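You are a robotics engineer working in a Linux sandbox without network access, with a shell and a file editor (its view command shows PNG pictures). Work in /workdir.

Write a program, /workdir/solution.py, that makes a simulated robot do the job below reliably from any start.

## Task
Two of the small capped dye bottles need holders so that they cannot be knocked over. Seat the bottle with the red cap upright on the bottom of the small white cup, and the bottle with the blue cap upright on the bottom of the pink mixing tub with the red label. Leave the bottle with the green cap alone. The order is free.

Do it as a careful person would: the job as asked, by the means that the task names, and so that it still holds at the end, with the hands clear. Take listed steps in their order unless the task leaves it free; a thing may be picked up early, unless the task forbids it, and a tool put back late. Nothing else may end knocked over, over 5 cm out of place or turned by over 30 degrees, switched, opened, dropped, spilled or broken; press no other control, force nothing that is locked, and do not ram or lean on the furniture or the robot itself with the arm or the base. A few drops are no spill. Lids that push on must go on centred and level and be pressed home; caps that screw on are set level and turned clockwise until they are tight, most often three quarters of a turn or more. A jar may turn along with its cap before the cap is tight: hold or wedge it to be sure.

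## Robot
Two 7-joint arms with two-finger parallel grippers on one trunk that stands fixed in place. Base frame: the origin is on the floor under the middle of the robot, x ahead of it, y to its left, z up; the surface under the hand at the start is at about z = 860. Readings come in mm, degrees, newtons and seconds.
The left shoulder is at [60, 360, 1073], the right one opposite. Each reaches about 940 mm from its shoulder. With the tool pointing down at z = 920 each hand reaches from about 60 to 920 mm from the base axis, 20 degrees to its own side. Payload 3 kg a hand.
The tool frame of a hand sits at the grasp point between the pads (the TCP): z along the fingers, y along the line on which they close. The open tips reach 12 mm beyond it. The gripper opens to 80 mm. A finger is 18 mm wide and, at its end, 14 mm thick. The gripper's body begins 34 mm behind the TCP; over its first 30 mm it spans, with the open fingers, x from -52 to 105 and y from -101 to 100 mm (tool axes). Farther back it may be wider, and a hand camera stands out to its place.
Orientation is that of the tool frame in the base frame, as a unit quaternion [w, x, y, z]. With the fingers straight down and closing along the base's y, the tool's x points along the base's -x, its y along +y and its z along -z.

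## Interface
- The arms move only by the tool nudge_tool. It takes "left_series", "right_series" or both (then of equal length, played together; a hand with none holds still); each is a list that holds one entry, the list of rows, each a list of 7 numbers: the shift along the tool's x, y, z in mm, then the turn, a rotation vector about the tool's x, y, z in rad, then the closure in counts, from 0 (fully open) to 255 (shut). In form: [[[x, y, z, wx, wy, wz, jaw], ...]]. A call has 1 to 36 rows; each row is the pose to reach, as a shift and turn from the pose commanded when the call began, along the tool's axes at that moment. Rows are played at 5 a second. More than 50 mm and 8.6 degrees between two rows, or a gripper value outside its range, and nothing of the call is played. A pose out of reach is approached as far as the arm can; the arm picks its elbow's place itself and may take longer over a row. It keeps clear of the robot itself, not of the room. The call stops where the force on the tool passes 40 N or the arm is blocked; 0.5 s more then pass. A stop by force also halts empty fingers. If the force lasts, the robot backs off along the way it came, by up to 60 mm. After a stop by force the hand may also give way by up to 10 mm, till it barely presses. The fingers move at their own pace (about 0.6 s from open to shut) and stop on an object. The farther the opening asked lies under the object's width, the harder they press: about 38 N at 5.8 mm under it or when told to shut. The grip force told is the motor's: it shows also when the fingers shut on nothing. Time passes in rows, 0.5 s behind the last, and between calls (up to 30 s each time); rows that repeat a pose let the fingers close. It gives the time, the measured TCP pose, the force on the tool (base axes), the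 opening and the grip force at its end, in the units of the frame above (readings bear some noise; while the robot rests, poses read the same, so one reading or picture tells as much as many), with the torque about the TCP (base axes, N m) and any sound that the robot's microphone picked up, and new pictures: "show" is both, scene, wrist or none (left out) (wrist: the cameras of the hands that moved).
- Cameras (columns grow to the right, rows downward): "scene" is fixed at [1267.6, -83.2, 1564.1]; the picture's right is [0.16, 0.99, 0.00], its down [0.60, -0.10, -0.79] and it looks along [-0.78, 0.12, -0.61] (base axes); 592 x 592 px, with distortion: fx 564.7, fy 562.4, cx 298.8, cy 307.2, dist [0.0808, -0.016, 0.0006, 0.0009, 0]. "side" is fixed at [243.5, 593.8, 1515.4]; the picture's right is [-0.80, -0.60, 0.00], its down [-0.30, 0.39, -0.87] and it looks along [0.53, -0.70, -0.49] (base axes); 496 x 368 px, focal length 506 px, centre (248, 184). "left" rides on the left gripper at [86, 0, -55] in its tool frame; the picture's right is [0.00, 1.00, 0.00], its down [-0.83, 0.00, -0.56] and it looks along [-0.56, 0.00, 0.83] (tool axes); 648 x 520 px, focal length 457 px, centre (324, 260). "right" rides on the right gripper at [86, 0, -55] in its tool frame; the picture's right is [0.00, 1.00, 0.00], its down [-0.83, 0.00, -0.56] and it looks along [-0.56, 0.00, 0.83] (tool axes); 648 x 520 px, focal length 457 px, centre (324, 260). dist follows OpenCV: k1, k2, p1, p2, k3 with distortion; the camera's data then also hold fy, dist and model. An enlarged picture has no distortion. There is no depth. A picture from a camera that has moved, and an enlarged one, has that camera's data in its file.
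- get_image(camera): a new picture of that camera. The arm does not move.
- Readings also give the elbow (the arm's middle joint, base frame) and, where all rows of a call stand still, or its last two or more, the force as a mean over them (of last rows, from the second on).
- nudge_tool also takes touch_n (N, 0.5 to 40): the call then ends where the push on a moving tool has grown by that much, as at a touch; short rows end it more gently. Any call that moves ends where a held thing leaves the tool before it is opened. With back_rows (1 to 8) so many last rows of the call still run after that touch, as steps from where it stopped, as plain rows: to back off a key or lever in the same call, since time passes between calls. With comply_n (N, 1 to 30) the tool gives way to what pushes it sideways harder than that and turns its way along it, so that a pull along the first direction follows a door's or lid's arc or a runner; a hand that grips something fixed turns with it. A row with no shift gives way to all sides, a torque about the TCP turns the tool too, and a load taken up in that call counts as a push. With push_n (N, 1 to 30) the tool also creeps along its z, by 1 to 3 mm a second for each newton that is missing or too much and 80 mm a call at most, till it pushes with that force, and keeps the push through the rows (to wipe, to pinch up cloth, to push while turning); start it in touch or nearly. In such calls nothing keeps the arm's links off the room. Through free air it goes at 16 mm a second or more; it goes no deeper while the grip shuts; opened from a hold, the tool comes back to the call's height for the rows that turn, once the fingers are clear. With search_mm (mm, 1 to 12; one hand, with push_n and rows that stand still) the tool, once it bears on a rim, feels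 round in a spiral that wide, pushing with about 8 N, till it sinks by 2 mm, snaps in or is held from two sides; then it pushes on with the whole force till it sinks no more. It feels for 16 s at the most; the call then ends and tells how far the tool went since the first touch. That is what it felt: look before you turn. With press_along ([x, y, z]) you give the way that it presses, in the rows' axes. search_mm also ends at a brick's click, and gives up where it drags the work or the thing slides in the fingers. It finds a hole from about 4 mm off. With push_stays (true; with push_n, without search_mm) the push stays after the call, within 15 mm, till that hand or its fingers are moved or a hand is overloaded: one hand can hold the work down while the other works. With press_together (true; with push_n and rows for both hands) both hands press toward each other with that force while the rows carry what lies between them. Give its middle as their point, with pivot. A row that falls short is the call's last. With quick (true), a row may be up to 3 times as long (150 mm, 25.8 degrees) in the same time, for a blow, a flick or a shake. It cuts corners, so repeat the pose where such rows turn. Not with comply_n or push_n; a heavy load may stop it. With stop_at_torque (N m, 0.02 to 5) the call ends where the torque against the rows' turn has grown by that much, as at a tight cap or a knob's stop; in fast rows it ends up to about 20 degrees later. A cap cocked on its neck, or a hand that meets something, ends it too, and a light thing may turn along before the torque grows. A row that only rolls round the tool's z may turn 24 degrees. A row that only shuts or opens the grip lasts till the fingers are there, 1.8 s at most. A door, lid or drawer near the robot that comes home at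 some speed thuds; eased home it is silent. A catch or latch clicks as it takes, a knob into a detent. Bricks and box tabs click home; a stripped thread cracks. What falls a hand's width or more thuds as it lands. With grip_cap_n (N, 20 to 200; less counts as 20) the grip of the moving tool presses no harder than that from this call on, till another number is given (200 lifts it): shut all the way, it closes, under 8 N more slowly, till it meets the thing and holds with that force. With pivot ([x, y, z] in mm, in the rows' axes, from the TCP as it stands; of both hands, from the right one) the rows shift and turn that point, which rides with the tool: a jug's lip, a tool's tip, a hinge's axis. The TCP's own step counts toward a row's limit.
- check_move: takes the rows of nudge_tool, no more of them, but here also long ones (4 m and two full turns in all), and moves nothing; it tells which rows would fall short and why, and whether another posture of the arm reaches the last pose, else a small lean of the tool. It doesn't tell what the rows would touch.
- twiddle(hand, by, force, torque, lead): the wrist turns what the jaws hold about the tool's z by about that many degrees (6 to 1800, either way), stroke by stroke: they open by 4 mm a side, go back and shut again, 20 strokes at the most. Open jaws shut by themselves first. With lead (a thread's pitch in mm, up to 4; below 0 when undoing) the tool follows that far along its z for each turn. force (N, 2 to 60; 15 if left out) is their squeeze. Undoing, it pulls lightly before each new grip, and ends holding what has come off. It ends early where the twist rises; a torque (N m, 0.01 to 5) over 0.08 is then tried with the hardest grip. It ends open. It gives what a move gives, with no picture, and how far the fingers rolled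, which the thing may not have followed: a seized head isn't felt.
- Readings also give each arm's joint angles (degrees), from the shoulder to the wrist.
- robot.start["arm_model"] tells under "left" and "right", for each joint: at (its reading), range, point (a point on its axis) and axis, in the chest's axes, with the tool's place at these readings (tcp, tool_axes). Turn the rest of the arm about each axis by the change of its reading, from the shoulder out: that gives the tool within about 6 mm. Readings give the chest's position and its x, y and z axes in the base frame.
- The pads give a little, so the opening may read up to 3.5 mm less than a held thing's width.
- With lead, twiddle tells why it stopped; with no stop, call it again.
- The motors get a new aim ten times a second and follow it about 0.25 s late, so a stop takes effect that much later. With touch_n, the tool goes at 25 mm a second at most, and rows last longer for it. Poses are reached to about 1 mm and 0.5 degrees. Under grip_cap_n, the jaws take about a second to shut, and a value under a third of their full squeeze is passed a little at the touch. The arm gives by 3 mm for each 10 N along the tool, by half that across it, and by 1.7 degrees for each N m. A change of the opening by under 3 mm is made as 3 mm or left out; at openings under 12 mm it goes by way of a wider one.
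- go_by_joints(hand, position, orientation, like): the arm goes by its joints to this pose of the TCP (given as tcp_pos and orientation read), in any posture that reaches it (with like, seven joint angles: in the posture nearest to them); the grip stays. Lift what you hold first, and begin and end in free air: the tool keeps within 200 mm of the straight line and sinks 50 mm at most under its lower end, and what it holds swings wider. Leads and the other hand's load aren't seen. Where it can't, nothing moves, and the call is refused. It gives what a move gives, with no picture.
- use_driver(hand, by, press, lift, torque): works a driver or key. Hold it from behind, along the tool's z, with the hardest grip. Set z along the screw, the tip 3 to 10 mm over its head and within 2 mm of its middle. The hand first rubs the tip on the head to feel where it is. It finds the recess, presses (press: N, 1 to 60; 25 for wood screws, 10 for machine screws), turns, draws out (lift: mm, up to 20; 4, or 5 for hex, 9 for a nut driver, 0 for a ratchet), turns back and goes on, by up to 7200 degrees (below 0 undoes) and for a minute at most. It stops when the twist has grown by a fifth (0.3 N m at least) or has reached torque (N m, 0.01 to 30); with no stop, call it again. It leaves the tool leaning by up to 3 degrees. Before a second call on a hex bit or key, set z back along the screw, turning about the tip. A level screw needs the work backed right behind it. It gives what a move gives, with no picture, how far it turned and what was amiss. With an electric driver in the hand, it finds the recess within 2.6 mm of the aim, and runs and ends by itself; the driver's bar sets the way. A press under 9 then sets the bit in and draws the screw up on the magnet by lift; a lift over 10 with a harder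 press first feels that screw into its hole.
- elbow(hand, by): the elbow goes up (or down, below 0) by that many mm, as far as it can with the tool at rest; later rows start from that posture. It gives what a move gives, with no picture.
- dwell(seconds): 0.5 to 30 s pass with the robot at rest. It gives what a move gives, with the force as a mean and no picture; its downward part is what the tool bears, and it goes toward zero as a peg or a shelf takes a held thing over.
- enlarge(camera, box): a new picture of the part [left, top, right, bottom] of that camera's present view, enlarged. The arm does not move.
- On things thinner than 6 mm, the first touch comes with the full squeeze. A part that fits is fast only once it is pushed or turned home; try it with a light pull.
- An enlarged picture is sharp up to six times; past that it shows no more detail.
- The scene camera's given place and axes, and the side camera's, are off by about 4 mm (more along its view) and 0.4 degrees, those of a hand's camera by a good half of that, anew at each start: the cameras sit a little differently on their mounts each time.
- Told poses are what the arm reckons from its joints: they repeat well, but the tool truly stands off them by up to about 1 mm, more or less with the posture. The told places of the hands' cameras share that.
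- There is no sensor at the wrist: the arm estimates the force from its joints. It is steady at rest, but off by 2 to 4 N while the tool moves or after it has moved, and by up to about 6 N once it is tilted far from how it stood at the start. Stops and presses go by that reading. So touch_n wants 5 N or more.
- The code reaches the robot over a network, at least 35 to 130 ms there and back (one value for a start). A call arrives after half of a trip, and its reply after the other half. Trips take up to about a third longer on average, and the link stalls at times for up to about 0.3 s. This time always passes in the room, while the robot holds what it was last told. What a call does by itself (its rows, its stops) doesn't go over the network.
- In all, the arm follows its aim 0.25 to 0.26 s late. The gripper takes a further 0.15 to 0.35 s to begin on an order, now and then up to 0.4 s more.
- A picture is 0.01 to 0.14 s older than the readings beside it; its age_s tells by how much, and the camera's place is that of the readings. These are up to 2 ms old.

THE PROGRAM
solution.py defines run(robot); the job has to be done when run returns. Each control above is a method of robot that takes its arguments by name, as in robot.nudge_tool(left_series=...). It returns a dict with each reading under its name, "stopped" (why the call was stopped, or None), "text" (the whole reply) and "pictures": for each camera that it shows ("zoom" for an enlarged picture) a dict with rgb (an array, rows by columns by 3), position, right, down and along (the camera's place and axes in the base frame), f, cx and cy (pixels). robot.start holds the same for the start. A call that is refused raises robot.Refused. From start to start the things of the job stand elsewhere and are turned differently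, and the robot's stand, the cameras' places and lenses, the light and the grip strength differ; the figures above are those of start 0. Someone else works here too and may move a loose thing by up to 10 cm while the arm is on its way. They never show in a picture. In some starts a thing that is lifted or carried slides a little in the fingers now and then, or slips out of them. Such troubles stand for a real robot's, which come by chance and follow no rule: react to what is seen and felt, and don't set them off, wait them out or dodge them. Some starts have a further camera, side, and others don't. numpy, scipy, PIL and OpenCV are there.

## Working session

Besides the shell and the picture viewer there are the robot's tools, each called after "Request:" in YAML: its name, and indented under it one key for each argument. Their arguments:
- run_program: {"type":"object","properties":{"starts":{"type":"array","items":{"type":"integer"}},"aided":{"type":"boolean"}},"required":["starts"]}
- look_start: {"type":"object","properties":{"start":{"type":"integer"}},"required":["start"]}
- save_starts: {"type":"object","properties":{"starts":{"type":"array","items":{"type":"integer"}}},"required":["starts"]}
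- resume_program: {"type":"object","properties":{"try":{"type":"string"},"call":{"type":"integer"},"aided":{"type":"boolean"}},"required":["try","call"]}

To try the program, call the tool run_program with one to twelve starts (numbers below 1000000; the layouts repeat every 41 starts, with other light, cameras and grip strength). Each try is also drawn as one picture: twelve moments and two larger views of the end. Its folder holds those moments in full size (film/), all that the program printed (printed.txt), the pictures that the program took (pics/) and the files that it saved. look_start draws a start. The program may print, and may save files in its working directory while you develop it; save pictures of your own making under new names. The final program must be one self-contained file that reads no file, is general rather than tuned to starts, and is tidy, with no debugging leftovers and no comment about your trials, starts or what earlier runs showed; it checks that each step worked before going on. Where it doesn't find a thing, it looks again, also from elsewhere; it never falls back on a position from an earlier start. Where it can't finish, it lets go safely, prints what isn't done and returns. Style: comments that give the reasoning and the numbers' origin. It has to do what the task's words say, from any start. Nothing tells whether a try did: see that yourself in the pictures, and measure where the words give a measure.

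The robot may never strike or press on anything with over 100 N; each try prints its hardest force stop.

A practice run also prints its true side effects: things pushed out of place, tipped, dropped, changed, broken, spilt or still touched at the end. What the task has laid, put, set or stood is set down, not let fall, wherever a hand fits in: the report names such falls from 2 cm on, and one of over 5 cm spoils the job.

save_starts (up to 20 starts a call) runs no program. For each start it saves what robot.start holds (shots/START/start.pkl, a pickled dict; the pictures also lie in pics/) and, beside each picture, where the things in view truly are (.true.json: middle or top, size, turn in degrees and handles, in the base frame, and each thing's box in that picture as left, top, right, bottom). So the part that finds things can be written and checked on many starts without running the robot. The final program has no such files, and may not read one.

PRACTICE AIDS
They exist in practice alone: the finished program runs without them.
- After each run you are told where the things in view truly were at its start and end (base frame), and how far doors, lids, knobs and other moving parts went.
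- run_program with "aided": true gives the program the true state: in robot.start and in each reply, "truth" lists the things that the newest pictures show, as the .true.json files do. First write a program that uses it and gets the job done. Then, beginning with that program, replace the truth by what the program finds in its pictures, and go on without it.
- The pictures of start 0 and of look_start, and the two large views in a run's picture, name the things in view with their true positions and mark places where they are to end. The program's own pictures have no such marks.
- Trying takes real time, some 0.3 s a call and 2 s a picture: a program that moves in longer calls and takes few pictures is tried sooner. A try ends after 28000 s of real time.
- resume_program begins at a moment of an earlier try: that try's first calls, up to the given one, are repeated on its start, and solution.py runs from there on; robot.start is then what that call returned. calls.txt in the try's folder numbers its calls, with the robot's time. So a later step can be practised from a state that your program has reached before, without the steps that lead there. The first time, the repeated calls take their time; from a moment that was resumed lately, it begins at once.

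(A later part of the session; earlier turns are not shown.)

Request:
run_program:
  starts: [0,1,2,3,5,9]
  aided: true

```text
start 0: the program ran to its end; ended at 61 s after 22 calls; force stops 0; side effects: none; picture: runs/005_start0/film.png
truly, at the start (base frame, mm): cherry dye bottle middle [781.0, -20.0, 902.0], turned -161.0 degrees; mixing cup middle [674.0, 97.0, 900.0], turned -166.0 degrees; ocean dye bottle middle [828.0, 84.0, 902.0], turned 89.0 degrees; stained mixing tub middle [664.0, -143.0, 918.0], turned 62.0 degrees; moss dye bottle middle [700.0, -277.0, 902.0], turned -90.0 degrees
truly, at the end (base frame, mm): cherry dye bottle middle [674.0, 96.0, 906.0], turned -153.0 degrees; mixing cup middle [674.0, 97.0, 900.0], turned -166.0 degrees; ocean dye bottle middle [663.0, -144.0, 906.0], turned 71.0 degrees; stained mixing tub middle [664.0, -143.0, 918.0], turned 62.0 degrees
truly, parts that move: frets drawer slides from 0 (shut) to 320 (open) mm: 0 at the start, 0 to 0 on the way, 0 at the end; bridges drawer slides from 0 (shut) to 320 (open) mm: 0 at the start, 0 to 0 on the way, 0 at the end; branding press die slides from 0 (shut) to 22 (open) mm: 0 at the start, 0 to 0 on the way, 0 at the end; branding press sliding table slides from 0 (shut) to 140 (open) mm: 0 at the start, 0 to 0 on the way, 0 at the end; nuts drawer slides from 0 (shut) to 320 (open) mm: 0 at the start, 0 to 0 on the way, 0 at the end; branding press switch turns from 0 (shut) to 44 (open) degrees: -0 at the start, -0 to -0 on the way, -0 at the end; tuners drawer slides from 0 (shut) to 320 (open) mm: 0 at the start, 0 to 0 on the way, 0 at the end
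survey left t 1.8 z 1329.9 err [-0.1  0.2 -0.1] Fz -0.8 w 79.9    
survey right t 1.8 z 1330.2 err [0.3 0.2 0.2] Fz 0.0 w 79.9    
PLAN red ('right', 6, 77, np.float64(25.247030650017305), np.float64(36.660298133176305))
park left t 5.2 z 1249.9 err [-0.1 -0.4 -0.1] Fz -1.2 w 79.9    
hover right t 9.1 z 1005.7 err [-0.6  1.   0.7] Fz 0.1 w 44.0    
down right t 11.3 z 937.2 err [0.4 0.7 0.2] Fz 0.9 w 44.0    
lift right t 16.1 z 1067.1 err [ 0.  -1.2  0.1] Fz -0.5 w 23.0 rel [ 0.2  0.1 34.1] tilt 1 yaw -187   
carry right t 18.7 z 1067.5 err [-0.9  0.2  0.5] Fz 1.1 w 22.7 rel [-0.2 -0.1 34.5] tilt 0 yaw -190   
lower right t 21.7 z 952.5 err [ 1.2 -0.3 -0.5] Fz 0.1 w 22.7 rel [-0.4  0.3 34.5] tilt 1 yaw -190   
touch right t 24.2 z 941.6 err [ 0.4 -0.2  6.6] Fz 1.6 w 22.7 rel [-0.2  0.4 34.6] tilt 1 yaw -190 stopped in row 10 (right hand): the force on the tool changed by as mu  
off right t 28.1 z 1029.8 err [-0.4  0.4 -0.2] Fz 0.5 w 30.7    
PLACED {'name': 'cherry dye bottle', 'centre': [674.0, 96.0, 906.0], 'size': [35.0, 35.0, 85.0], 'yaw': -153.0, 'tilt': 0, 'foot_top_z': [864.0, 949.0]} [674.0, 97.0, 900.0]
PLAN blue ('left', 6, np.float64(81.35871096976116), np.float64(-19.767168676791652), np.float64(-39.786904932471735))
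park right t 33.4 z 1247.3 err [-0.4 -0.9 -2.7] Fz 1.0 w 30.7    
hover left t 38.2 z 1005.9 err [-0.9 -0.5  0.9] Fz 0.8 w 44.0    
down left t 40.4 z 941.0 err [ 0.5  0.3 -0.4] Fz -1.4 w 44.0    
lift left t 44.5 z 1071.1 err [-0.4  0.2 -0.3] Fz -0.8 w 24.6 rel [-0.4 -0.6 38.1] tilt 1 yaw 109   
carry left t 48.0 z 1070.7 err [-0.6  0.  -0.7] Fz -0.9 w 24.1 rel [-0.1 -0.3 38.7] tilt 1 yaw 112   
lower left t 51.0 z 957.8 err [-0.2  0.2  0.4] Fz -0.7 w 24.1 rel [-0.7 -0.1 39.8] tilt 1 yaw 112   
touch left t 53.8 z 945.9 err [-0.5 -0.5  6.5] Fz 0.1 w 24.1 rel [-0.5  0.7 38.9] tilt 1 yaw 112 stopped in row 11 (left hand): the force on the tool changed by as muc  
off left t 57.5 z 1029.6 err [-0.3  0.1 -0.4] Fz -1.2 w 31.1    
PLACED {'name': 'ocean dye bottle', 'centre': [663.0, -144.0, 906.0], 'size': [35.0, 35.0, 85.0], 'yaw': 71.0, 'tilt': 0, 'foot_top_z': [864.0, 949.0]} [664.0, -143.0, 918.0]
end left t 61.5 z 1330.5 err [0.  0.6 0.5] Fz -0.8 w 31.1    
end right t 61.5 z 1329.7 err [-0.5  0.4 -0.3] Fz 1.3 w 30.7

start 1: the program ran to its end; ended at 59 s after 22 calls; force stops 0; side effects: none; picture: runs/005_start1/film.png
truly, at the start (base frame, mm): cherry dye bottle middle [720.0, 229.0, 902.0], turned 36.0 degrees; mixing cup middle [754.0, 543.0, 900.0], turned -122.0 degrees; ocean dye bottle middle [844.0, -36.0, 902.0], turned -38.0 degrees; stained mixing tub middle [690.0, -111.0, 918.0], turned 93.0 degrees
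truly, at the end (base frame, mm): cherry dye bottle middle [754.0, 544.0, 906.0], turned 62.0 degrees; mixing cup middle [754.0, 543.0, 900.0], turned -122.0 degrees; ocean dye bottle middle [690.0, -110.0, 906.0], turned -9.0 degrees; stained mixing tub middle [690.0, -111.0, 918.0], turned 93.0 degrees
truly, parts that move: frets drawer slides from 0 (shut) to 320 (open) mm: 0 at the start, 0 to 0 on the way, 0 at the end; knobs drawer slides from 0 (shut) to 320 (open) mm: 0 at the start, 0 to 0 on the way, 0 at the end; bridges drawer slides from 0 (shut) to 320 (open) mm: 0 at the start, 0 to 0 on the way, 0 at the end; branding press die slides from 0 (shut) to 22 (open) mm: 0 at the start, 0 to 0 on the way, 0 at the end; branding press sliding table slides from 0 (shut) to 140 (open) mm: 0 at the start, 0 to 0 on the way, 0 at the end
survey left t 2.0 z 1330.6 err [-0.5  0.3  0.6] Fz -0.9 w 80.1    
survey right t 2.0 z 1330.3 err [-0.2 -0.6  0.3] Fz 0.5 w 80.1    
PLAN red ('left', 0, 77, np.float64(-11.226435331856198), np.float64(14.772005530155305))
park right t 5.1 z 1249.6 err [ 0.3  1.  -0.4] Fz 1.8 w 80.1    
hover left t 8.3 z 1005.0 err [ 0.2 -0.4  0. ] Fz 1.5 w 44.0    
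down left t 10.5 z 936.9 err [-0.2 -0.1 -0.1] Fz -1.1 w 44.0    
lift left t 14.8 z 1066.8 err [-0.9  0.4 -0.2] Fz 0.2 w 23.1 rel [ 0.  -0.4 33.8] tilt 1 yaw 47   
carry left t 18.8 z 1068.2 err [-1.1 -0.5  1.2] Fz -0.9 w 22.9 rel [-0.2  0.5 34.2] tilt 1 yaw 47   
lower left t 21.8 z 952.8 err [ 0.7  0.4 -0.2] Fz -2.6 w 22.9 rel [-0.4  0.5 33.8] tilt 1 yaw 47   
touch left t 24.2 z 941.0 err [0.3 0.3 6. ] Fz 0.7 w 22.9 rel [ 0.1  0.8 34. ] tilt 1 yaw 47 stopped in row 9 (left hand): the force on the tool changed by as much  
off left t 28.3 z 1030.1 err [-0.3  0.   0.1] Fz -0.2 w 30.8    
PLACED {'name': 'cherry dye bottle', 'centre': [754.0, 544.0, 906.0], 'size': [35.0, 35.0, 85.0], 'yaw': 62.0, 'tilt': 0, 'foot_top_z': [864.0, 949.0]} [754.0, 543.0, 900.0]
PLAN blue ('right', 18, np.float64(86.10835035596395), np.float64(-7.5463900210008), np.float64(21.56581961541532))
park left t 32.0 z 1250.2 err [-0.6  2.4  0.2] Fz 1.3 w 30.8    
hover right t 37.0 z 1004.8 err [-0.3  0.4 -0.2] Fz -0.1 w 44.0    
down right t 39.0 z 945.6 err [ 0.5 -0.9 -0.5] Fz 0.1 w 44.0    
lift right t 43.7 z 1076.5 err [-1.   0.3  0.4] Fz -2.4 w 22.7 rel [-0.9 -0.5 43.5] tilt 1 yaw -30   
carry right t 46.1 z 1076.2 err [-0.2  0.1  0.1] Fz -2.3 w 22.7 rel [-1.4 -0.1 43.2] tilt 1 yaw -32   
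lower right t 49.1 z 961.5 err [ 0.4  0.2 -0.6] Fz -0.2 w 22.7 rel [-0.8  0.  42.5] tilt 1 yaw -31   
touch right t 51.9 z 949.7 err [0.  0.3 5.6] Fz 1.3 w 22.7 rel [-1.1 -0.2 42.7] tilt 0 yaw -31 stopped in row 10 (right hand): the force on the tool changed by as mu  
off right t 55.7 z 1029.9 err [ 0.3 -0.5 -0.1] Fz -1.4 w 30.6    
PLACED {'name': 'ocean dye bottle', 'centre': [690.0, -110.0, 906.0], 'size': [35.0, 35.0, 85.0], 'yaw': -9.0, 'tilt': 0, 'foot_top_z': [864.0, 949.0]} [690.0, -111.0, 918.0]
end left t 58.9 z 1330.5 err [ 0.2 -0.5  0.5] Fz 0.5 w 30.8    
end right t 58.9 z 1328.9 err [-0.1  0.3 -1.1] Fz -1.8 w 30.6

start 2: the program ran to its end; ended at 60 s after 22 calls; force stops 0; side effects: none; picture: runs/005_start2/film.png
truly, at the start (base frame, mm): cherry dye bottle middle [631.0, 94.0, 902.0], turned -110.0 degrees; mixing cup middle [672.0, 224.0, 900.0], turned 31.0 degrees; ocean dye bottle middle [709.0, -9.0, 902.0], turned -126.0 degrees; stained mixing tub middle [708.0, -382.0, 918.0], turned 64.0 degrees; moss dye bottle middle [650.0, -534.0, 902.0], turned -90.0 degrees
truly, at the end (base frame, mm): cherry dye bottle middle [672.0, 224.0, 906.0], turned -97.0 degrees; mixing cup middle [672.0, 224.0, 900.0], turned 31.0 degrees; ocean dye bottle middle [707.0, -381.0, 906.0], turned -157.0 degrees; stained mixing tub middle [708.0, -382.0, 918.0], turned 64.0 degrees
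truly, parts that move: frets drawer slides from 0 (shut) to 320 (open) mm: 0 at the start, 0 to 0 on the way, 0 at the end; bridges drawer slides from 0 (shut) to 320 (open) mm: 0 at the start, 0 to 0 on the way, 0 at the end; nuts drawer slides from 0 (shut) to 320 (open) mm: 0 at the start, 0 to 0 on the way, 0 at the end; knobs drawer slides from 0 (shut) to 320 (open) mm: 0 at the start, 0 to 0 on the way, 0 at the end; tuners drawer slides from 0 (shut) to 320 (open) mm: 0 at the start, 0 to 0 on the way, 0 at the end; plates drawer slides from 0 (shut) to 320 (open) mm: 0 at the start, 0 to 0 on the way, 0 at the end
survey left t 1.8 z 1329.4 err [-0.1  0.6 -0.6] Fz 0.9 w 80.0    
survey right t 1.8 z 1329.9 err [ 0.2 -0.3 -0.1] Fz -0.4 w 80.0    
PLAN red ('left', 0, 77, np.float64(-24.978428876935844), np.float64(-12.528807709151511))
park right t 5.2 z 1250.5 err [-0.3  0.4  0.5] Fz 1.3 w 80.0    
hover left t 8.5 z 1005.5 err [0.3 0.  0.5] Fz -0.2 w 44.0    
down left t 10.8 z 937.5 err [-0.5  0.1  0.5] Fz 1.0 w 44.0    
lift left t 15.5 z 1066.6 err [-0.2 -1.  -0.4] Fz -1.0 w 25.4 rel [-0.2  0.1 34.6] tilt 0 yaw -85   
carry left t 17.9 z 1067.8 err [0.1 0.2 0.8] Fz -1.1 w 25.4 rel [-0.9  0.  34.8] tilt 0 yaw -84   
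lower left t 20.9 z 952.5 err [-0.8  0.4 -0.5] Fz -0.8 w 25.4 rel [ 0.3  0.5 34.5] tilt 0 yaw -84   
touch left t 23.2 z 941.5 err [0.  0.1 6.5] Fz -0.3 w 25.4 rel [-0.  -0.1 34.5] tilt 0 yaw -84 stopped in row 8 (left hand): the force on the tool changed by as much  
off left t 27.2 z 1029.8 err [-0.3  0.9 -0.2] Fz -0.1 w 31.4    
PLACED {'name': 'cherry dye bottle', 'centre': [672.0, 224.0, 906.0], 'size': [35.0, 35.0, 85.0], 'yaw': -97.0, 'tilt': 0, 'foot_top_z': [864.0, 949.0]} [672.0, 224.0, 900.0]
PLAN blue ('right', 0, np.float64(79.5), np.float64(28.405943420022812), np.float64(-1.9444802136472092))
park left t 31.4 z 1250.8 err [-1.2 -1.9  0.8] Fz 0.2 w 31.4    
hover right t 36.2 z 1005.3 err [0.  0.2 0.3] Fz 1.2 w 44.0    
down right t 38.4 z 939.5 err [ 0.4 -0.2  0. ] Fz 2.5 w 44.0    
lift right t 43.0 z 1068.6 err [ 0.3  0.9 -0.9] Fz -2.4 w 21.9 rel [ 0.2  0.2 36.6] tilt 1 yaw -155   
carry right t 47.4 z 1069.9 err [ 0.1 -1.   0.4] Fz 1.1 w 21.9 rel [ 0.1 -0.  36.9] tilt 1 yaw -155   
lower right t 50.4 z 955.7 err [0.6 0.1 0.2] Fz 0.7 w 21.9 rel [ 0.6 -0.1 36.7] tilt 1 yaw -155   
touch right t 53.1 z 943.7 err [-0.2  0.2  6.2] Fz 2.0 w 21.9 rel [ 0.8 -0.2 36.7] tilt 1 yaw -155 stopped in row 10 (right hand): the force on the tool changed by as mu  
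off right t 56.9 z 1029.7 err [-0.3 -0.4 -0.3] Fz -1.9 w 30.9    
PLACED {'name': 'ocean dye bottle', 'centre': [707.0, -381.0, 906.0], 'size': [35.0, 35.0, 85.0], 'yaw': -157.0, 'tilt': 0, 'foot_top_z': [864.0, 949.0]} [708.0, -382.0, 918.0]
end left t 60.0 z 1330.1 err [-0.4 -0.5  0.1] Fz -0.9 w 31.4    
end right t 60.0 z 1330.0 err [-0.1  0.9  0. ] Fz -1.0 w 30.9

start 3: the program ran to its end; ended at 55 s after 22 calls; force stops 0; side effects: none; picture: runs/005_start3/film.png
truly, at the start (base frame, mm): cherry dye bottle middle [706.0, -216.0, 902.0], turned -14.0 degrees; mixing cup middle [730.0, -45.0, 900.0], turned 7.0 degrees; ocean dye bottle middle [767.0, -240.0, 902.0], turned 88.0 degrees; stained mixing tub middle [785.0, -407.0, 918.0], turned -111.0 degrees; moss dye bottle middle [700.0, -571.0, 902.0], turned -90.0 degrees
truly, at the end (base frame, mm): cherry dye bottle middle [730.0, -46.0, 906.0], turned 4.0 degrees; mixing cup middle [730.0, -45.0, 900.0], turned 6.0 degrees; ocean dye bottle middle [785.0, -407.0, 906.0], turned 57.0 degrees; stained mixing tub middle [785.0, -407.0, 918.0], turned -111.0 degrees
truly, parts that move: frets drawer slides from 0 (shut) to 320 (open) mm: 0 at the start, 0 to 0 on the way, 0 at the end; bridges drawer slides from 0 (shut) to 320 (open) mm: 0 at the start, 0 to 0 on the way, 0 at the end; nuts drawer slides from 0 (shut) to 320 (open) mm: 0 at the start, 0 to 0 on the way, 0 at the end
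survey left t 2.4 z 1330.7 err [-0.2  0.6  0.7] Fz 1.1 w 79.9    
survey right t 2.4 z 1329.5 err [ 0.1  0.2 -0.5] Fz -0.5 w 79.9    
PLAN red ('right', 0, 77, np.float64(12.566366392406985), np.float64(25.18052847040483))
park left t 5.7 z 1250.2 err [-0.2 -0.5  0.2] Fz 0.8 w 79.9    
hover right t 8.9 z 1005.2 err [ 0.  -0.1  0.2] Fz -1.3 w 43.9    
down right t 11.1 z 936.6 err [ 0.1  0.5 -0.4] Fz -0.7 w 43.9    
lift right t 15.9 z 1066.9 err [ 0.6 -0.1 -0.1] Fz -2.0 w 24.1 rel [ 0.8 -0.7 34.9] tilt 1 yaw -27   
carry right t 18.5 z 1066.8 err [ 0.9 -0.6 -0.2] Fz -2.4 w 23.0 rel [ 0.5 -1.3 34.8] tilt 1 yaw -21   
lower right t 21.6 z 953.3 err [ 0.  -0.5  0.3] Fz -1.9 w 23.0 rel [ 0.6 -1.4 35.3] tilt 2 yaw -21   
touch right t 24.3 z 941.7 err [0.6 0.8 6.7] Fz -1.2 w 23.0 rel [ 1.3 -1.4 34.7] tilt 1 yaw -21 stopped in row 11 (right hand): the force on the tool changed by as mu  
off right t 28.4 z 1029.6 err [-0.4 -0.4 -0.4] Fz -2.1 w 31.3    
PLACED {'name': 'cherry dye bottle', 'centre': [730.0, -46.0, 906.0], 'size': [35.0, 35.0, 85.0], 'yaw': 4.0, 'tilt': 0, 'foot_top_z': [864.0, 949.0]} [730.0, -45.0, 900.0]
PLAN blue ('right', 0, np.float64(79.5), np.float64(27.633079413073816), np.float64(-3.709156842214964))
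park left t 30.0 z 1250.2 err [0.2 0.2 0.2] Fz 1.2 w 79.9    
hover right t 32.7 z 1005.8 err [0.7 0.6 0.8] Fz -0.8 w 44.3    
down right t 34.9 z 938.9 err [-0.4  0.1 -0.6] Fz -0.2 w 44.3    
lift right t 39.4 z 1069.4 err [ 0.5 -0.2 -0.1] Fz -2.6 w 23.8 rel [-0.5 -0.1 36.4] tilt 1 yaw 60   
carry right t 42.0 z 1069.0 err [ 0.5  0.  -0.5] Fz -1.8 w 23.8 rel [-0.5  0.  36. ] tilt 1 yaw 61   
lower right t 45.1 z 956.0 err [0.2 0.2 0.5] Fz -1.8 w 23.8 rel [-0.8 -0.1 36. ] tilt 1 yaw 61   
touch right t 47.7 z 942.9 err [0.  0.1 5.4] Fz -0.5 w 23.8 rel [-0.  -0.1 35.9] tilt 1 yaw 61 stopped in row 10 (right hand): the force on the tool changed by as mu  
off right t 51.7 z 1030.5 err [-0.6  0.4  0.5] Fz -1.3 w 30.6    
PLACED {'name': 'ocean dye bottle', 'centre': [785.0, -407.0, 906.0], 'size': [35.0, 35.0, 85.0], 'yaw': 57.0, 'tilt': 0, 'foot_top_z': [864.0, 949.0]} [785.0, -407.0, 918.0]
end left t 55.1 z 1330.1 err [ 0.1 -0.4  0.1] Fz 0.4 w 79.9    
end right t 55.1 z 1329.7 err [-1.5 -1.  -0.3] Fz -1.6 w 30.6

start 5: the program ran to its end; ended at 62 s after 22 calls; force stops 0; side effects: none; picture: runs/005_start5/film.png
truly, at the start (base frame, mm): cherry dye bottle middle [807.0, 29.0, 902.0], turned 17.0 degrees; mixing cup middle [709.0, 431.0, 900.0], turned 170.0 degrees; ocean dye bottle middle [888.0, -51.0, 902.0], turned -117.0 degrees; stained mixing tub middle [753.0, -222.0, 918.0], turned -109.0 degrees
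truly, at the end (base frame, mm): cherry dye bottle middle [709.0, 430.0, 906.0], turned 47.0 degrees; mixing cup middle [709.0, 431.0, 900.0], turned 170.0 degrees; ocean dye bottle middle [750.0, -223.0, 906.0], turned -126.0 degrees; stained mixing tub middle [751.0, -222.0, 918.0], turned -108.0 degrees
truly, parts that move: frets drawer slides from 0 (shut) to 320 (open) mm: 0 at the start, 0 to 0 on the way, 0 at the end; bridges drawer slides from 0 (shut) to 320 (open) mm: 0 at the start, 0 to 0 on the way, 0 at the end; nuts drawer slides from 0 (shut) to 320 (open) mm: 0 at the start, 0 to 0 on the way, 0 at the end; knobs drawer slides from 0 (shut) to 320 (open) mm: 0 at the start, 0 to 0 on the way, 0 at the end; branding press die slides from 0 (shut) to 22 (open) mm: 0 at the start, 0 to 0 on the way, 0 at the end; branding press sliding table slides from 0 (shut) to 140 (open) mm: 0 at the start, 0 to 0 on the way, 0 at the end; branding press switch turns from 0 (shut) to 44 (open) degrees: -0 at the start, -0 to -0 on the way, -0 at the end; branding press lever turns from 0 (shut) to 80 (open) degrees: -0 at the start, -0 to -0 on the way, -0 at the end
survey left t 1.8 z 1329.8 err [-0.2  0.1 -0.2] Fz -0.8 w 79.9    
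survey right t 1.8 z 1329.6 err [ 0.1 -0.3 -0.4] Fz 0.1 w 79.9    
PLAN red ('left', 10, 77, np.float64(-23.89840772683284), np.float64(6.243277461622987))
park right t 4.9 z 1251.1 err [ 0.  -0.4  1.1] Fz 0.3 w 79.9    
hover left t 9.0 z 1006.3 err [0.5 0.5 1.3] Fz -1.6 w 43.9    
down left t 11.2 z 936.9 err [ 0.3 -0.3 -0.1] Fz -0.9 w 43.9    
lift left t 15.6 z 1067.0 err [ 1.1 -0.2  0. ] Fz -0.7 w 22.8 rel [ 0.2 -0.4 33. ] tilt 1 yaw 41   
carry left t 20.5 z 1067.5 err [-1.7 -0.   0.5] Fz -2.4 w 22.8 rel [-0.4  0.1 33.5] tilt 1 yaw 41   
lower left t 23.6 z 953.1 err [ 0.4 -0.4  0.1] Fz 1.3 w 22.8 rel [-1.2 -0.6 33.1] tilt 1 yaw 41   
touch left t 26.6 z 939.9 err [0.3 0.1 4.9] Fz 1.5 w 22.8 rel [-1.4 -0.2 32.9] tilt 1 yaw 41 stopped in row 12 (left hand): the force on the tool changed by as muc  
off left t 30.5 z 1029.5 err [ 0.2  0.2 -0.5] Fz -1.2 w 30.7    
PLACED {'name': 'cherry dye bottle', 'centre': [709.0, 430.0, 906.0], 'size': [35.0, 35.0, 85.0], 'yaw': 47.0, 'tilt': 0, 'foot_top_z': [864.0, 949.0]} [709.0, 431.0, 900.0]
PLAN blue ('right', 28, np.float64(90.99132684737074), np.float64(20.46499121675633), np.float64(11.262225757723584))
park left t 33.8 z 1249.4 err [ 0.4  0.  -0.6] Fz 0.1 w 30.7    
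hover right t 39.1 z 1004.4 err [-0.  -0.8 -0.6] Fz 0.7 w 43.9    
down right t 41.2 z 951.6 err [0.3 0.2 0.6] Fz 1.1 w 43.9    
lift right t 45.5 z 1081.1 err [-0.1 -0.1  0.1] Fz -1.9 w 21.1 rel [-2.1 -0.1 49.1] tilt 0 yaw -137   
carry right t 48.6 z 1081.4 err [0.4 0.6 0.4] Fz -0.9 w 21.1 rel [-1.3 -0.5 48.4] tilt 1 yaw -137   
lower right t 51.7 z 967.2 err [-0.3  0.4  0.2] Fz 1.2 w 21.1 rel [-1.3  0.8 48.2] tilt 0 yaw -137   
touch right t 54.7 z 955.3 err [1.  0.2 6.3] Fz 0.6 w 21.1 rel [-0.8  0.  48.3] tilt 0 yaw -137 stopped in row 12 (right hand): the force on the tool changed by as mu  
off right t 58.6 z 1029.6 err [ 0.4  0.4 -0.4] Fz 0.4 w 31.2    
PLACED {'name': 'ocean dye bottle', 'centre': [750.0, -223.0, 906.0], 'size': [35.0, 35.0, 85.0], 'yaw': -126.0, 'tilt': 0, 'foot_top_z': [864.0, 949.0]} [751.0, -222.0, 918.0]
end left t 62.0 z 1330.0 err [0.5 0.  0. ] Fz -1.1 w 30.7    
end right t 62.0 z 1330.1 err [ 0.1 -0.7  0.1] Fz -0.1 w 31.2

start 9: the program ran to its end; ended at 59 s after 22 calls; force stops 0; side effects: none; picture: runs/005_start9/film.png
truly, at the start (base frame, mm): cherry dye bottle middle [883.0, 362.0, 902.0], turned -113.0 degrees; mixing cup middle [781.0, 509.0, 900.0], turned -42.0 degrees; ocean dye bottle middle [677.0, -105.0, 902.0], turned -152.0 degrees; stained mixing tub middle [863.0, -31.0, 918.0], turned -154.0 degrees; moss dye bottle middle [750.0, -228.0, 902.0], turned -90.0 degrees
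truly, at the end (base frame, mm): cherry dye bottle middle [778.0, 514.0, 906.0], turned -109.0 degrees; mixing cup middle [781.0, 509.0, 900.0], turned -42.0 degrees; ocean dye bottle middle [862.0, -31.0, 906.0], turned -157.0 degrees; stained mixing tub middle [863.0, -31.0, 918.0], turned -154.0 degrees
truly, parts that move: nuts drawer slides from 0 (shut) to 320 (open) mm: 0 at the start, 0 to 0 on the way, 0 at the end; knobs drawer slides from 0 (shut) to 320 (open) mm: 0 at the start, 0 to 0 on the way, 0 at the end; fret press ram slides from 0 (shut) to 22 (open) mm: 0 at the start, 0 to 0 on the way, 0 at the end; bench scale tare button slides from 0 (shut) to 2 (open) mm: -0 at the start, -0 to -0 on the way, -0 at the end; fret press sliding table slides from 0 (shut) to 130 (open) mm: 0 at the start, 0 to 0 on the way, 0 at the end; frets drawer slides from 0 (shut) to 320 (open) mm: 0 at the start, 0 to 0 on the way, 0 at the end; bridges drawer slides from 0 (shut) to 320 (open) mm: 0 at the start, 0 to 0 on the way, 0 at the end; branding press die slides from 0 (shut) to 22 (open) mm: 0 at the start, 0 to 0 on the way, 0 at the end
survey left t 2.2 z 1329.7 err [ 0.5 -0.2 -0.3] Fz -1.6 w 80.0    
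survey right t 2.2 z 1329.7 err [ 0.  -0.4 -0.3] Fz -1.2 w 80.0    
PLAN red ('left', 12, 77, np.float64(0.1392361281307238), np.float64(11.676229750014096))
park right t 5.2 z 1251.0 err [-0.1 -0.2  1. ] Fz 1.4 w 80.0    
hover left t 9.2 z 1004.1 err [-0.9 -0.2 -0.9] Fz -0.7 w 44.0    
down left t 11.4 z 937.4 err [0.5 0.1 0.4] Fz 0.6 w 44.0    
lift left t 16.1 z 1067.2 err [-0.3 -0.2  0.2] Fz -2.9 w 24.2 rel [ 0.2  2.2 36.2] tilt 2 yaw -117   
carry left t 19.0 z 1065.3 err [ 0.1  0.4 -1.7] Fz -2.0 w 23.7 rel [-0.3  2.8 37.3] tilt 3 yaw -122   
lower left t 22.0 z 953.5 err [-0.7  0.7  0.5] Fz -0.8 w 23.7 rel [-0.   2.5 36.5] tilt 3 yaw -121   
touch left t 24.5 z 943.9 err [-0.3 -0.5  8.9] Fz 0.9 w 23.7 rel [ 0.3  2.8 36.9] tilt 4 yaw -121 stopped in row 9 (left hand): the force on the tool changed by as much  
off left t 28.3 z 1029.8 err [-0.3 -0.1 -0.2] Fz -3.2 w 30.6    
PLACED {'name': 'cherry dye bottle', 'centre': [778.0, 514.0, 906.0], 'size': [35.0, 35.0, 85.0], 'yaw': -109.0, 'tilt': 0, 'foot_top_z': [864.0, 949.0]} [781.0, 509.0, 900.0]
PLAN blue ('right', 22, np.float64(87.96945443938381), np.float64(22.45482398408804), np.float64(22.27957844050117))
park left t 32.4 z 1250.0 err [-0.7  1.   0. ] Fz -1.7 w 30.6    
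hover right t 36.6 z 1005.2 err [0.7 0.2 0.2] Fz 3.0 w 44.0    
down right t 38.6 z 947.6 err [-0.4 -0.2 -0.4] Fz 1.3 w 44.0    
lift right t 43.1 z 1078.1 err [-0.  -0.   0.1] Fz -0.3 w 21.6 rel [-1.5  0.  45.1] tilt 0 yaw -174   
carry right t 45.9 z 1078.2 err [-0.  -0.   0.2] Fz 0.8 w 21.0 rel [-1.9  0.3 48.2] tilt 1 yaw -175   
lower right t 48.9 z 964.7 err [-0.1  0.1  0.7] Fz 0.0 w 20.3 rel [-2.9  0.4 49.7] tilt 2 yaw -179   
touch right t 51.3 z 956.4 err [ 0.2  0.4 10.4] Fz 0.9 w 20.3 rel [-2.5  0.3 49.4] tilt 2 yaw -179 stopped in row 9 (right hand): the force on the tool changed by as muc  
off right t 54.9 z 1030.3 err [-0.6 -0.   0.3] Fz -0.2 w 31.4    
PLACED {'name': 'ocean dye bottle', 'centre': [862.0, -31.0, 906.0], 'size': [35.0, 35.0, 85.0], 'yaw': -157.0, 'tilt': 0, 'foot_top_z': [864.0, 949.0]} [863.0, -31.0, 918.0]
end left t 58.9 z 1330.5 err [ 0.5 -0.1  0.5] Fz 0.8 w 30.6    
end right t 58.9 z 1330.2 err [ 2.  -2.1  0.2] Fz -1.5 w 31.4
```

```bash
cd /workdir; (echo "_f=None
def print(*a):
    global _f
    _f=_f or open('log.txt','w'); _f.write(' '.join(map(str,a))+'\n'); _f.flush()"; cat aided1.py) > solution.py
```

```text
(no output)
```

Request:
run_program:
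  starts: [4,6,7,8,10,11,12,13,14,15,16,17]
  aided: true

```text
start 4: the program ran to its end; ended at 59 s after 22 calls; force stops 0; side effects: none; picture: runs/006_start4/film.png
truly, at the start (base frame, mm): cherry dye bottle middle [745.0, -35.0, 902.0], turned 128.0 degrees; mixing cup middle [724.0, 256.0, 900.0], turned -88.0 degrees; ocean dye bottle middle [619.0, -201.0, 902.0], turned -40.0 degrees; stained mixing tub middle [796.0, -150.0, 918.0], turned 9.0 degrees; moss dye bottle middle [647.0, -420.0, 902.0], turned -90.0 degrees
truly, at the end (base frame, mm): cherry dye bottle middle [723.0, 256.0, 906.0], turned 149.0 degrees; mixing cup middle [724.0, 256.0, 900.0], turned -88.0 degrees; ocean dye bottle middle [795.0, -150.0, 906.0], turned -40.0 degrees; stained mixing tub middle [796.0, -150.0, 918.0], turned 9.0 degrees
truly, parts that move: frets drawer slides from 0 (shut) to 320 (open) mm: 0 at the start, 0 to 0 on the way, 0 at the end; bridges drawer slides from 0 (shut) to 320 (open) mm: 0 at the start, 0 to 0 on the way, 0 at the end; knobs drawer slides from 0 (shut) to 320 (open) mm: 0 at the start, 0 to 0 on the way, 0 at the end; tuners drawer slides from 0 (shut) to 320 (open) mm: 0 at the start, 0 to 0 on the way, 0 at the end

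start 6: the program ran to its end; ended at 62 s after 22 calls; force stops 0; side effects: none; picture: runs/006_start6/film.png
truly, at the start (base frame, mm): cherry dye bottle middle [718.0, -102.0, 902.0], turned 52.0 degrees; mixing cup middle [826.0, 19.0, 900.0], turned 56.0 degrees; ocean dye bottle middle [746.0, -220.0, 902.0], turned 75.0 degrees; stained mixing tub middle [808.0, -509.0, 918.0], turned 80.0 degrees
truly, at the end (base frame, mm): cherry dye bottle middle [826.0, 18.0, 906.0], turned 62.0 degrees; mixing cup middle [826.0, 19.0, 900.0], turned 56.0 degrees; ocean dye bottle middle [809.0, -509.0, 906.0], turned 52.0 degrees; stained mixing tub middle [808.0, -509.0, 918.0], turned 80.0 degrees
truly, parts that move: frets drawer slides from 0 (shut) to 320 (open) mm: 0 at the start, 0 to 0 on the way, 0 at the end; bridges drawer slides from 0 (shut) to 320 (open) mm: 0 at the start, 0 to 0 on the way, 0 at the end; nuts drawer slides from 0 (shut) to 320 (open) mm: 0 at the start, 0 to 0 on the way, 0 at the end; branding press sliding table slides from 0 (shut) to 140 (open) mm: 0 at the start, 0 to 0 on the way, 0 at the end; branding press die slides from 0 (shut) to 22 (open) mm: 0 at the start, 0 to 0 on the way, 0 at the end

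start 7: the program ran to its end; ended at 61 s after 26 calls; force stops 0; side effects: none; picture: runs/006_start7/film.png
truly, at the start (base frame, mm): cherry dye bottle middle [784.0, 160.0, 902.0], turned -155.0 degrees; mixing cup middle [748.0, 444.0, 900.0], turned -150.0 degrees; ocean dye bottle middle [744.0, 98.0, 902.0], turned 178.0 degrees; stained mixing tub middle [661.0, -58.0, 918.0], turned 1.0 degrees; moss dye bottle middle [700.0, -206.0, 902.0], turned -90.0 degrees
truly, at the end (base frame, mm): cherry dye bottle middle [747.0, 444.0, 906.0], turned -135.0 degrees; mixing cup middle [748.0, 444.0, 900.0], turned -150.0 degrees; ocean dye bottle middle [798.0, 134.0, 873.0], turned 112.0 degrees; stained mixing tub middle [661.0, -58.0, 918.0], turned 1.0 degrees
truly, parts that move: frets drawer slides from 0 (shut) to 320 (open) mm: 0 at the start, 0 to 0 on the way, 0 at the end; bridges drawer slides from 0 (shut) to 320 (open) mm: 0 at the start, 0 to 0 on the way, 0 at the end; branding press switch turns from 0 (shut) to 44 (open) degrees: -0 at the start, -0 to -0 on the way, -0 at the end; branding press die slides from 0 (shut) to 22 (open) mm: 0 at the start, 0 to 0 on the way, 0 at the end; knobs drawer slides from 0 (shut) to 320 (open) mm: 0 at the start, 0 to 0 on the way, 0 at the end; branding press sliding table slides from 0 (shut) to 140 (open) mm: 0 at the start, 0 to 0 on the way, 0 at the end

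start 8: the program ran to its end; ended at 56 s after 22 calls; force stops 0; side effects: none; picture: runs/006_start8/film.png
truly, at the start (base frame, mm): cherry dye bottle middle [684.0, -111.0, 902.0], turned 61.0 degrees; mixing cup middle [791.0, -44.0, 900.0], turned -134.0 degrees; ocean dye bottle middle [707.0, -530.0, 902.0], turned -173.0 degrees; stained mixing tub middle [748.0, -376.0, 918.0], turned 83.0 degrees
truly, at the end (base frame, mm): cherry dye bottle middle [792.0, -45.0, 906.0], turned 63.0 degrees; mixing cup middle [791.0, -44.0, 900.0], turned -135.0 degrees; ocean dye bottle middle [748.0, -377.0, 906.0], turned -130.0 degrees; stained mixing tub middle [748.0, -376.0, 918.0], turned 83.0 degrees
truly, parts that move: frets drawer slides from 0 (shut) to 320 (open) mm: 0 at the start, 0 to 0 on the way, 0 at the end; bridges drawer slides from 0 (shut) to 320 (open) mm: 0 at the start, 0 to 0 on the way, 0 at the end; branding press die slides from 0 (shut) to 22 (open) mm: 0 at the start, 0 to 0 on the way, 0 at the end; branding press sliding table slides from 0 (shut) to 140 (open) mm: 0 at the start, 0 to 0 on the way, 0 at the end

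start 10: the program ran to its end; ended at 59 s after 22 calls; force stops 0; side effects: none; picture: runs/006_start10/film.png
truly, at the start (base frame, mm): cherry dye bottle middle [759.0, 165.0, 902.0], turned -123.0 degrees; mixing cup middle [743.0, 308.0, 900.0], turned 138.0 degrees; ocean dye bottle middle [863.0, -32.0, 902.0], turned -23.0 degrees; stained mixing tub middle [799.0, -206.0, 918.0], turned -37.0 degrees
truly, at the end (base frame, mm): cherry dye bottle middle [743.0, 308.0, 906.0], turned -112.0 degrees; mixing cup middle [743.0, 307.0, 900.0], turned 138.0 degrees; ocean dye bottle middle [796.0, -205.0, 906.0], turned -35.0 degrees; stained mixing tub middle [797.0, -206.0, 918.0], turned -39.0 degrees
truly, parts that move: nuts drawer slides from 0 (shut) to 320 (open) mm: 0 at the start, 0 to 0 on the way, 0 at the end; frets drawer slides from 0 (shut) to 320 (open) mm: 0 at the start, 0 to 0 on the way, 0 at the end; knobs drawer slides from 0 (shut) to 320 (open) mm: 0 at the start, 0 to 0 on the way, 0 at the end; bridges drawer slides from 0 (shut) to 320 (open) mm: 0 at the start, 0 to 0 on the way, 0 at the end; branding press die slides from 0 (shut) to 22 (open) mm: 0 at the start, 0 to 0 on the way, 0 at the end; branding press sliding table slides from 0 (shut) to 140 (open) mm: 0 at the start, 0 to 0 on the way, 0 at the end; branding press switch turns from 0 (shut) to 44 (open) degrees: -0 at the start, -0 to -0 on the way, -0 at the end

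start 11: the program ran to its end; ended at 54 s after 23 calls; force stops 0; side effects: none; picture: runs/006_start11/film.png
truly, at the start (base frame, mm): cherry dye bottle middle [654.0, 154.0, 902.0], turned -124.0 degrees; mixing cup middle [654.0, 36.0, 900.0], turned 77.0 degrees; ocean dye bottle middle [762.0, -183.0, 902.0], turned 123.0 degrees; stained mixing tub middle [773.0, -327.0, 918.0], turned -81.0 degrees; moss dye bottle middle [700.0, -482.0, 902.0], turned -90.0 degrees
truly, at the end (base frame, mm): cherry dye bottle middle [728.0, 158.0, 874.0], turned -73.0 degrees; mixing cup middle [654.0, 36.0, 900.0], turned 77.0 degrees; ocean dye bottle middle [731.0, -245.0, 874.0], turned 176.0 degrees; stained mixing tub middle [773.0, -327.0, 918.0], turned -81.0 degrees
truly, parts that move: frets drawer slides from 0 (shut) to 320 (open) mm: 0 at the start, 0 to 0 on the way, 0 at the end; bridges drawer slides from 0 (shut) to 320 (open) mm: 0 at the start, 0 to 0 on the way, 0 at the end; knobs drawer slides from 0 (shut) to 320 (open) mm: 0 at the start, 0 to 0 on the way, 0 at the end

start 12: the program ran to its end; ended at 63 s after 22 calls; force stops 0; side effects: none; picture: runs/006_start12/film.png
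truly, at the start (base frame, mm): cherry dye bottle middle [606.0, 276.0, 902.0], turned 75.0 degrees; mixing cup middle [766.0, 129.0, 900.0], turned -178.0 degrees; ocean dye bottle middle [608.0, 94.0, 902.0], turned 53.0 degrees; stained mixing tub middle [729.0, -480.0, 918.0], turned -169.0 degrees; moss dye bottle middle [613.0, -420.0, 902.0], turned -90.0 degrees
truly, at the end (base frame, mm): cherry dye bottle middle [766.0, 130.0, 906.0], turned 65.0 degrees; mixing cup middle [766.0, 129.0, 900.0], turned -178.0 degrees; ocean dye bottle middle [729.0, -479.0, 906.0], turned 3.0 degrees; stained mixing tub middle [729.0, -480.0, 918.0], turned -169.0 degrees
truly, parts that move: nuts drawer slides from 0 (shut) to 320 (open) mm: 0 at the start, 0 to 0 on the way, 0 at the end; knobs drawer slides from 0 (shut) to 320 (open) mm: 0 at the start, 0 to 0 on the way, 0 at the end; frets drawer slides from 0 (shut) to 320 (open) mm: 0 at the start, 0 to 0 on the way, 0 at the end; branding press die slides from 0 (shut) to 22 (open) mm: 0 at the start, 0 to 0 on the way, 0 at the end; bridges drawer slides from 0 (shut) to 320 (open) mm: 0 at the start, 0 to 0 on the way, 0 at the end; branding press sliding table slides from 0 (shut) to 140 (open) mm: 0 at the start, 0 to 0 on the way, 0 at the end

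start 13: the program ran to its end; ended at 62 s after 22 calls; force stops 0; side effects: none; picture: runs/006_start13/film.png
truly, at the start (base frame, mm): cherry dye bottle middle [619.0, -52.0, 902.0], turned -168.0 degrees; mixing cup middle [694.0, 382.0, 900.0], turned -66.0 degrees; ocean dye bottle middle [733.0, -19.0, 902.0], turned 3.0 degrees; stained mixing tub middle [656.0, -286.0, 918.0], turned 109.0 degrees; moss dye bottle middle [650.0, -430.0, 902.0], turned -90.0 degrees
truly, at the end (base frame, mm): cherry dye bottle middle [694.0, 382.0, 906.0], turned -133.0 degrees; mixing cup middle [694.0, 382.0, 900.0], turned -66.0 degrees; ocean dye bottle middle [655.0, -288.0, 906.0], turned -11.0 degrees; stained mixing tub middle [656.0, -286.0, 918.0], turned 109.0 degrees
truly, parts that move: frets drawer slides from 0 (shut) to 320 (open) mm: 0 at the start, 0 to 0 on the way, 0 at the end; bridges drawer slides from 0 (shut) to 320 (open) mm: 0 at the start, 0 to 0 on the way, 0 at the end; knobs drawer slides from 0 (shut) to 320 (open) mm: 0 at the start, 0 to 0 on the way, 0 at the end; branding press sliding table slides from 0 (shut) to 140 (open) mm: 0 at the start, 0 to 0 on the way, 0 at the end

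start 14: the program ran to its end; ended at 58 s after 22 calls; force stops 0; side effects: none; picture: runs/006_start14/film.png
truly, at the start (base frame, mm): cherry dye bottle middle [699.0, 104.0, 902.0], turned 11.0 degrees; mixing cup middle [838.0, 120.0, 900.0], turned 102.0 degrees; ocean dye bottle middle [630.0, -85.0, 902.0], turned -46.0 degrees; stained mixing tub middle [789.0, -2.0, 918.0], turned 101.0 degrees
truly, at the end (base frame, mm): cherry dye bottle middle [837.0, 120.0, 906.0], turned -27.0 degrees; mixing cup middle [838.0, 120.0, 900.0], turned 102.0 degrees; ocean dye bottle middle [789.0, -3.0, 906.0], turned -46.0 degrees; stained mixing tub middle [789.0, -2.0, 918.0], turned 101.0 degrees
truly, parts that move: frets drawer slides from 0 (shut) to 320 (open) mm: 0 at the start, 0 to 0 on the way, 0 at the end; nuts drawer slides from 0 (shut) to 320 (open) mm: 0 at the start, 0 to 0 on the way, 0 at the end; bridges drawer slides from 0 (shut) to 320 (open) mm: 0 at the start, 0 to 0 on the way, 0 at the end; knobs drawer slides from 0 (shut) to 320 (open) mm: 0 at the start, 0 to 0 on the way, 0 at the end; branding press die slides from 0 (shut) to 22 (open) mm: 0 at the start, 0 to 0 on the way, 0 at the end; fret press sliding table slides from 0 (shut) to 130 (open) mm: 0 at the start, 0 to 0 on the way, 0 at the end; branding press sliding table slides from 0 (shut) to 140 (open) mm: 0 at the start, 0 to 0 on the way, 0 at the end; branding press switch turns from 0 (shut) to 44 (open) degrees: -0 at the start, -0 to -0 on the way, -0 at the end

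start 15: the program ran to its end; ended at 58 s after 22 calls; force stops 0; side effects: none; picture: runs/006_start15/film.png
truly, at the start (base frame, mm): cherry dye bottle middle [656.0, 324.0, 902.0], turned -3.0 degrees; mixing cup middle [748.0, 510.0, 900.0], turned -153.0 degrees; ocean dye bottle middle [750.0, 156.0, 902.0], turned -60.0 degrees; stained mixing tub middle [643.0, -175.0, 918.0], turned -174.0 degrees
truly, at the end (base frame, mm): cherry dye bottle middle [747.0, 510.0, 906.0], turned 13.0 degrees; mixing cup middle [748.0, 510.0, 900.0], turned -153.0 degrees; ocean dye bottle middle [640.0, -176.0, 906.0], turned -86.0 degrees; stained mixing tub middle [643.0, -175.0, 918.0], turned -174.0 degrees
truly, parts that move: nuts drawer slides from 0 (shut) to 320 (open) mm: 0 at the start, 0 to 0 on the way, 0 at the end; knobs drawer slides from 0 (shut) to 320 (open) mm: 0 at the start, 0 to 0 on the way, 0 at the end; frets drawer slides from 0 (shut) to 320 (open) mm: 0 at the start, 0 to 0 on the way, 0 at the end; bridges drawer slides from 0 (shut) to 320 (open) mm: 0 at the start, 0 to 0 on the way, 0 at the end; tuners drawer slides from 0 (shut) to 320 (open) mm: 0 at the start, 0 to 0 on the way, 0 at the end

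start 16: the program ran to its end; ended at 57 s after 22 calls; force stops 0; side effects: none; picture: runs/006_start16/film.png
truly, at the start (base frame, mm): cherry dye bottle middle [850.0, 287.0, 902.0], turned 128.0 degrees; mixing cup middle [644.0, 405.0, 900.0], turned 180.0 degrees; ocean dye bottle middle [796.0, 200.0, 902.0], turned 124.0 degrees; stained mixing tub middle [778.0, -30.0, 918.0], turned -31.0 degrees; moss dye bottle middle [700.0, -193.0, 902.0], turned -90.0 degrees
truly, at the end (base frame, mm): cherry dye bottle middle [644.0, 405.0, 906.0], turned 137.0 degrees; mixing cup middle [644.0, 405.0, 900.0], turned 179.0 degrees; ocean dye bottle middle [779.0, -30.0, 906.0], turned 108.0 degrees; stained mixing tub middle [778.0, -30.0, 918.0], turned -31.0 degrees
truly, parts that move: nuts drawer slides from 0 (shut) to 320 (open) mm: 0 at the start, 0 to 0 on the way, 0 at the end; branding press switch turns from 0 (shut) to 44 (open) degrees: -0 at the start, -0 to -0 on the way, -0 at the end; fret press sliding table slides from 0 (shut) to 130 (open) mm: 0 at the start, 0 to 0 on the way, 0 at the end; knobs drawer slides from 0 (shut) to 320 (open) mm: 0 at the start, 0 to 0 on the way, 0 at the end; frets drawer slides from 0 (shut) to 320 (open) mm: 0 at the start, 0 to 0 on the way, 0 at the end; branding press die slides from 0 (shut) to 22 (open) mm: 0 at the start, 0 to 0 on the way, 0 at the end; bridges drawer slides from 0 (shut) to 320 (open) mm: 0 at the start, 0 to 0 on the way, 0 at the end

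start 17: the program ran to its end; ended at 46 s after 19 calls; force stops 0; side effects: none; picture: runs/006_start17/film.png
truly, at the start (base frame, mm): cherry dye bottle middle [842.0, 93.0, 902.0], turned -117.0 degrees; mixing cup middle [700.0, 346.0, 900.0], turned 116.0 degrees; ocean dye bottle middle [684.0, 137.0, 902.0], turned 142.0 degrees; stained mixing tub middle [686.0, -86.0, 918.0], turned -98.0 degrees; moss dye bottle middle [700.0, -236.0, 902.0], turned -90.0 degrees
truly, at the end (base frame, mm): cherry dye bottle middle [837.0, 24.0, 874.0], turned 144.0 degrees; mixing cup middle [700.0, 346.0, 900.0], turned 116.0 degrees; ocean dye bottle middle [686.0, -87.0, 906.0], turned 126.0 degrees; stained mixing tub middle [686.0, -86.0, 918.0], turned -98.0 degrees
truly, parts that move: frets drawer slides from 0 (shut) to 320 (open) mm: 0 at the start, 0 to 0 on the way, 0 at the end; branding press switch turns from 0 (shut) to 44 (open) degrees: -0 at the start, -0 to -0 on the way, -0 at the end; branding press die slides from 0 (shut) to 22 (open) mm: 0 at the start, 0 to 0 on the way, 0 at the end; nuts drawer slides from 0 (shut) to 320 (open) mm: 0 at the start, 0 to 0 on the way, 0 at the end; branding press sliding table slides from 0 (shut) to 140 (open) mm: 0 at the start, 0 to 0 on the way, 0 at the end; bridges drawer slides from 0 (shut) to 320 (open) mm: 0 at the start, 0 to 0 on the way, 0 at the end; knobs drawer slides from 0 (shut) to 320 (open) mm: 0 at the start, 0 to 0 on the way, 0 at the end
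```

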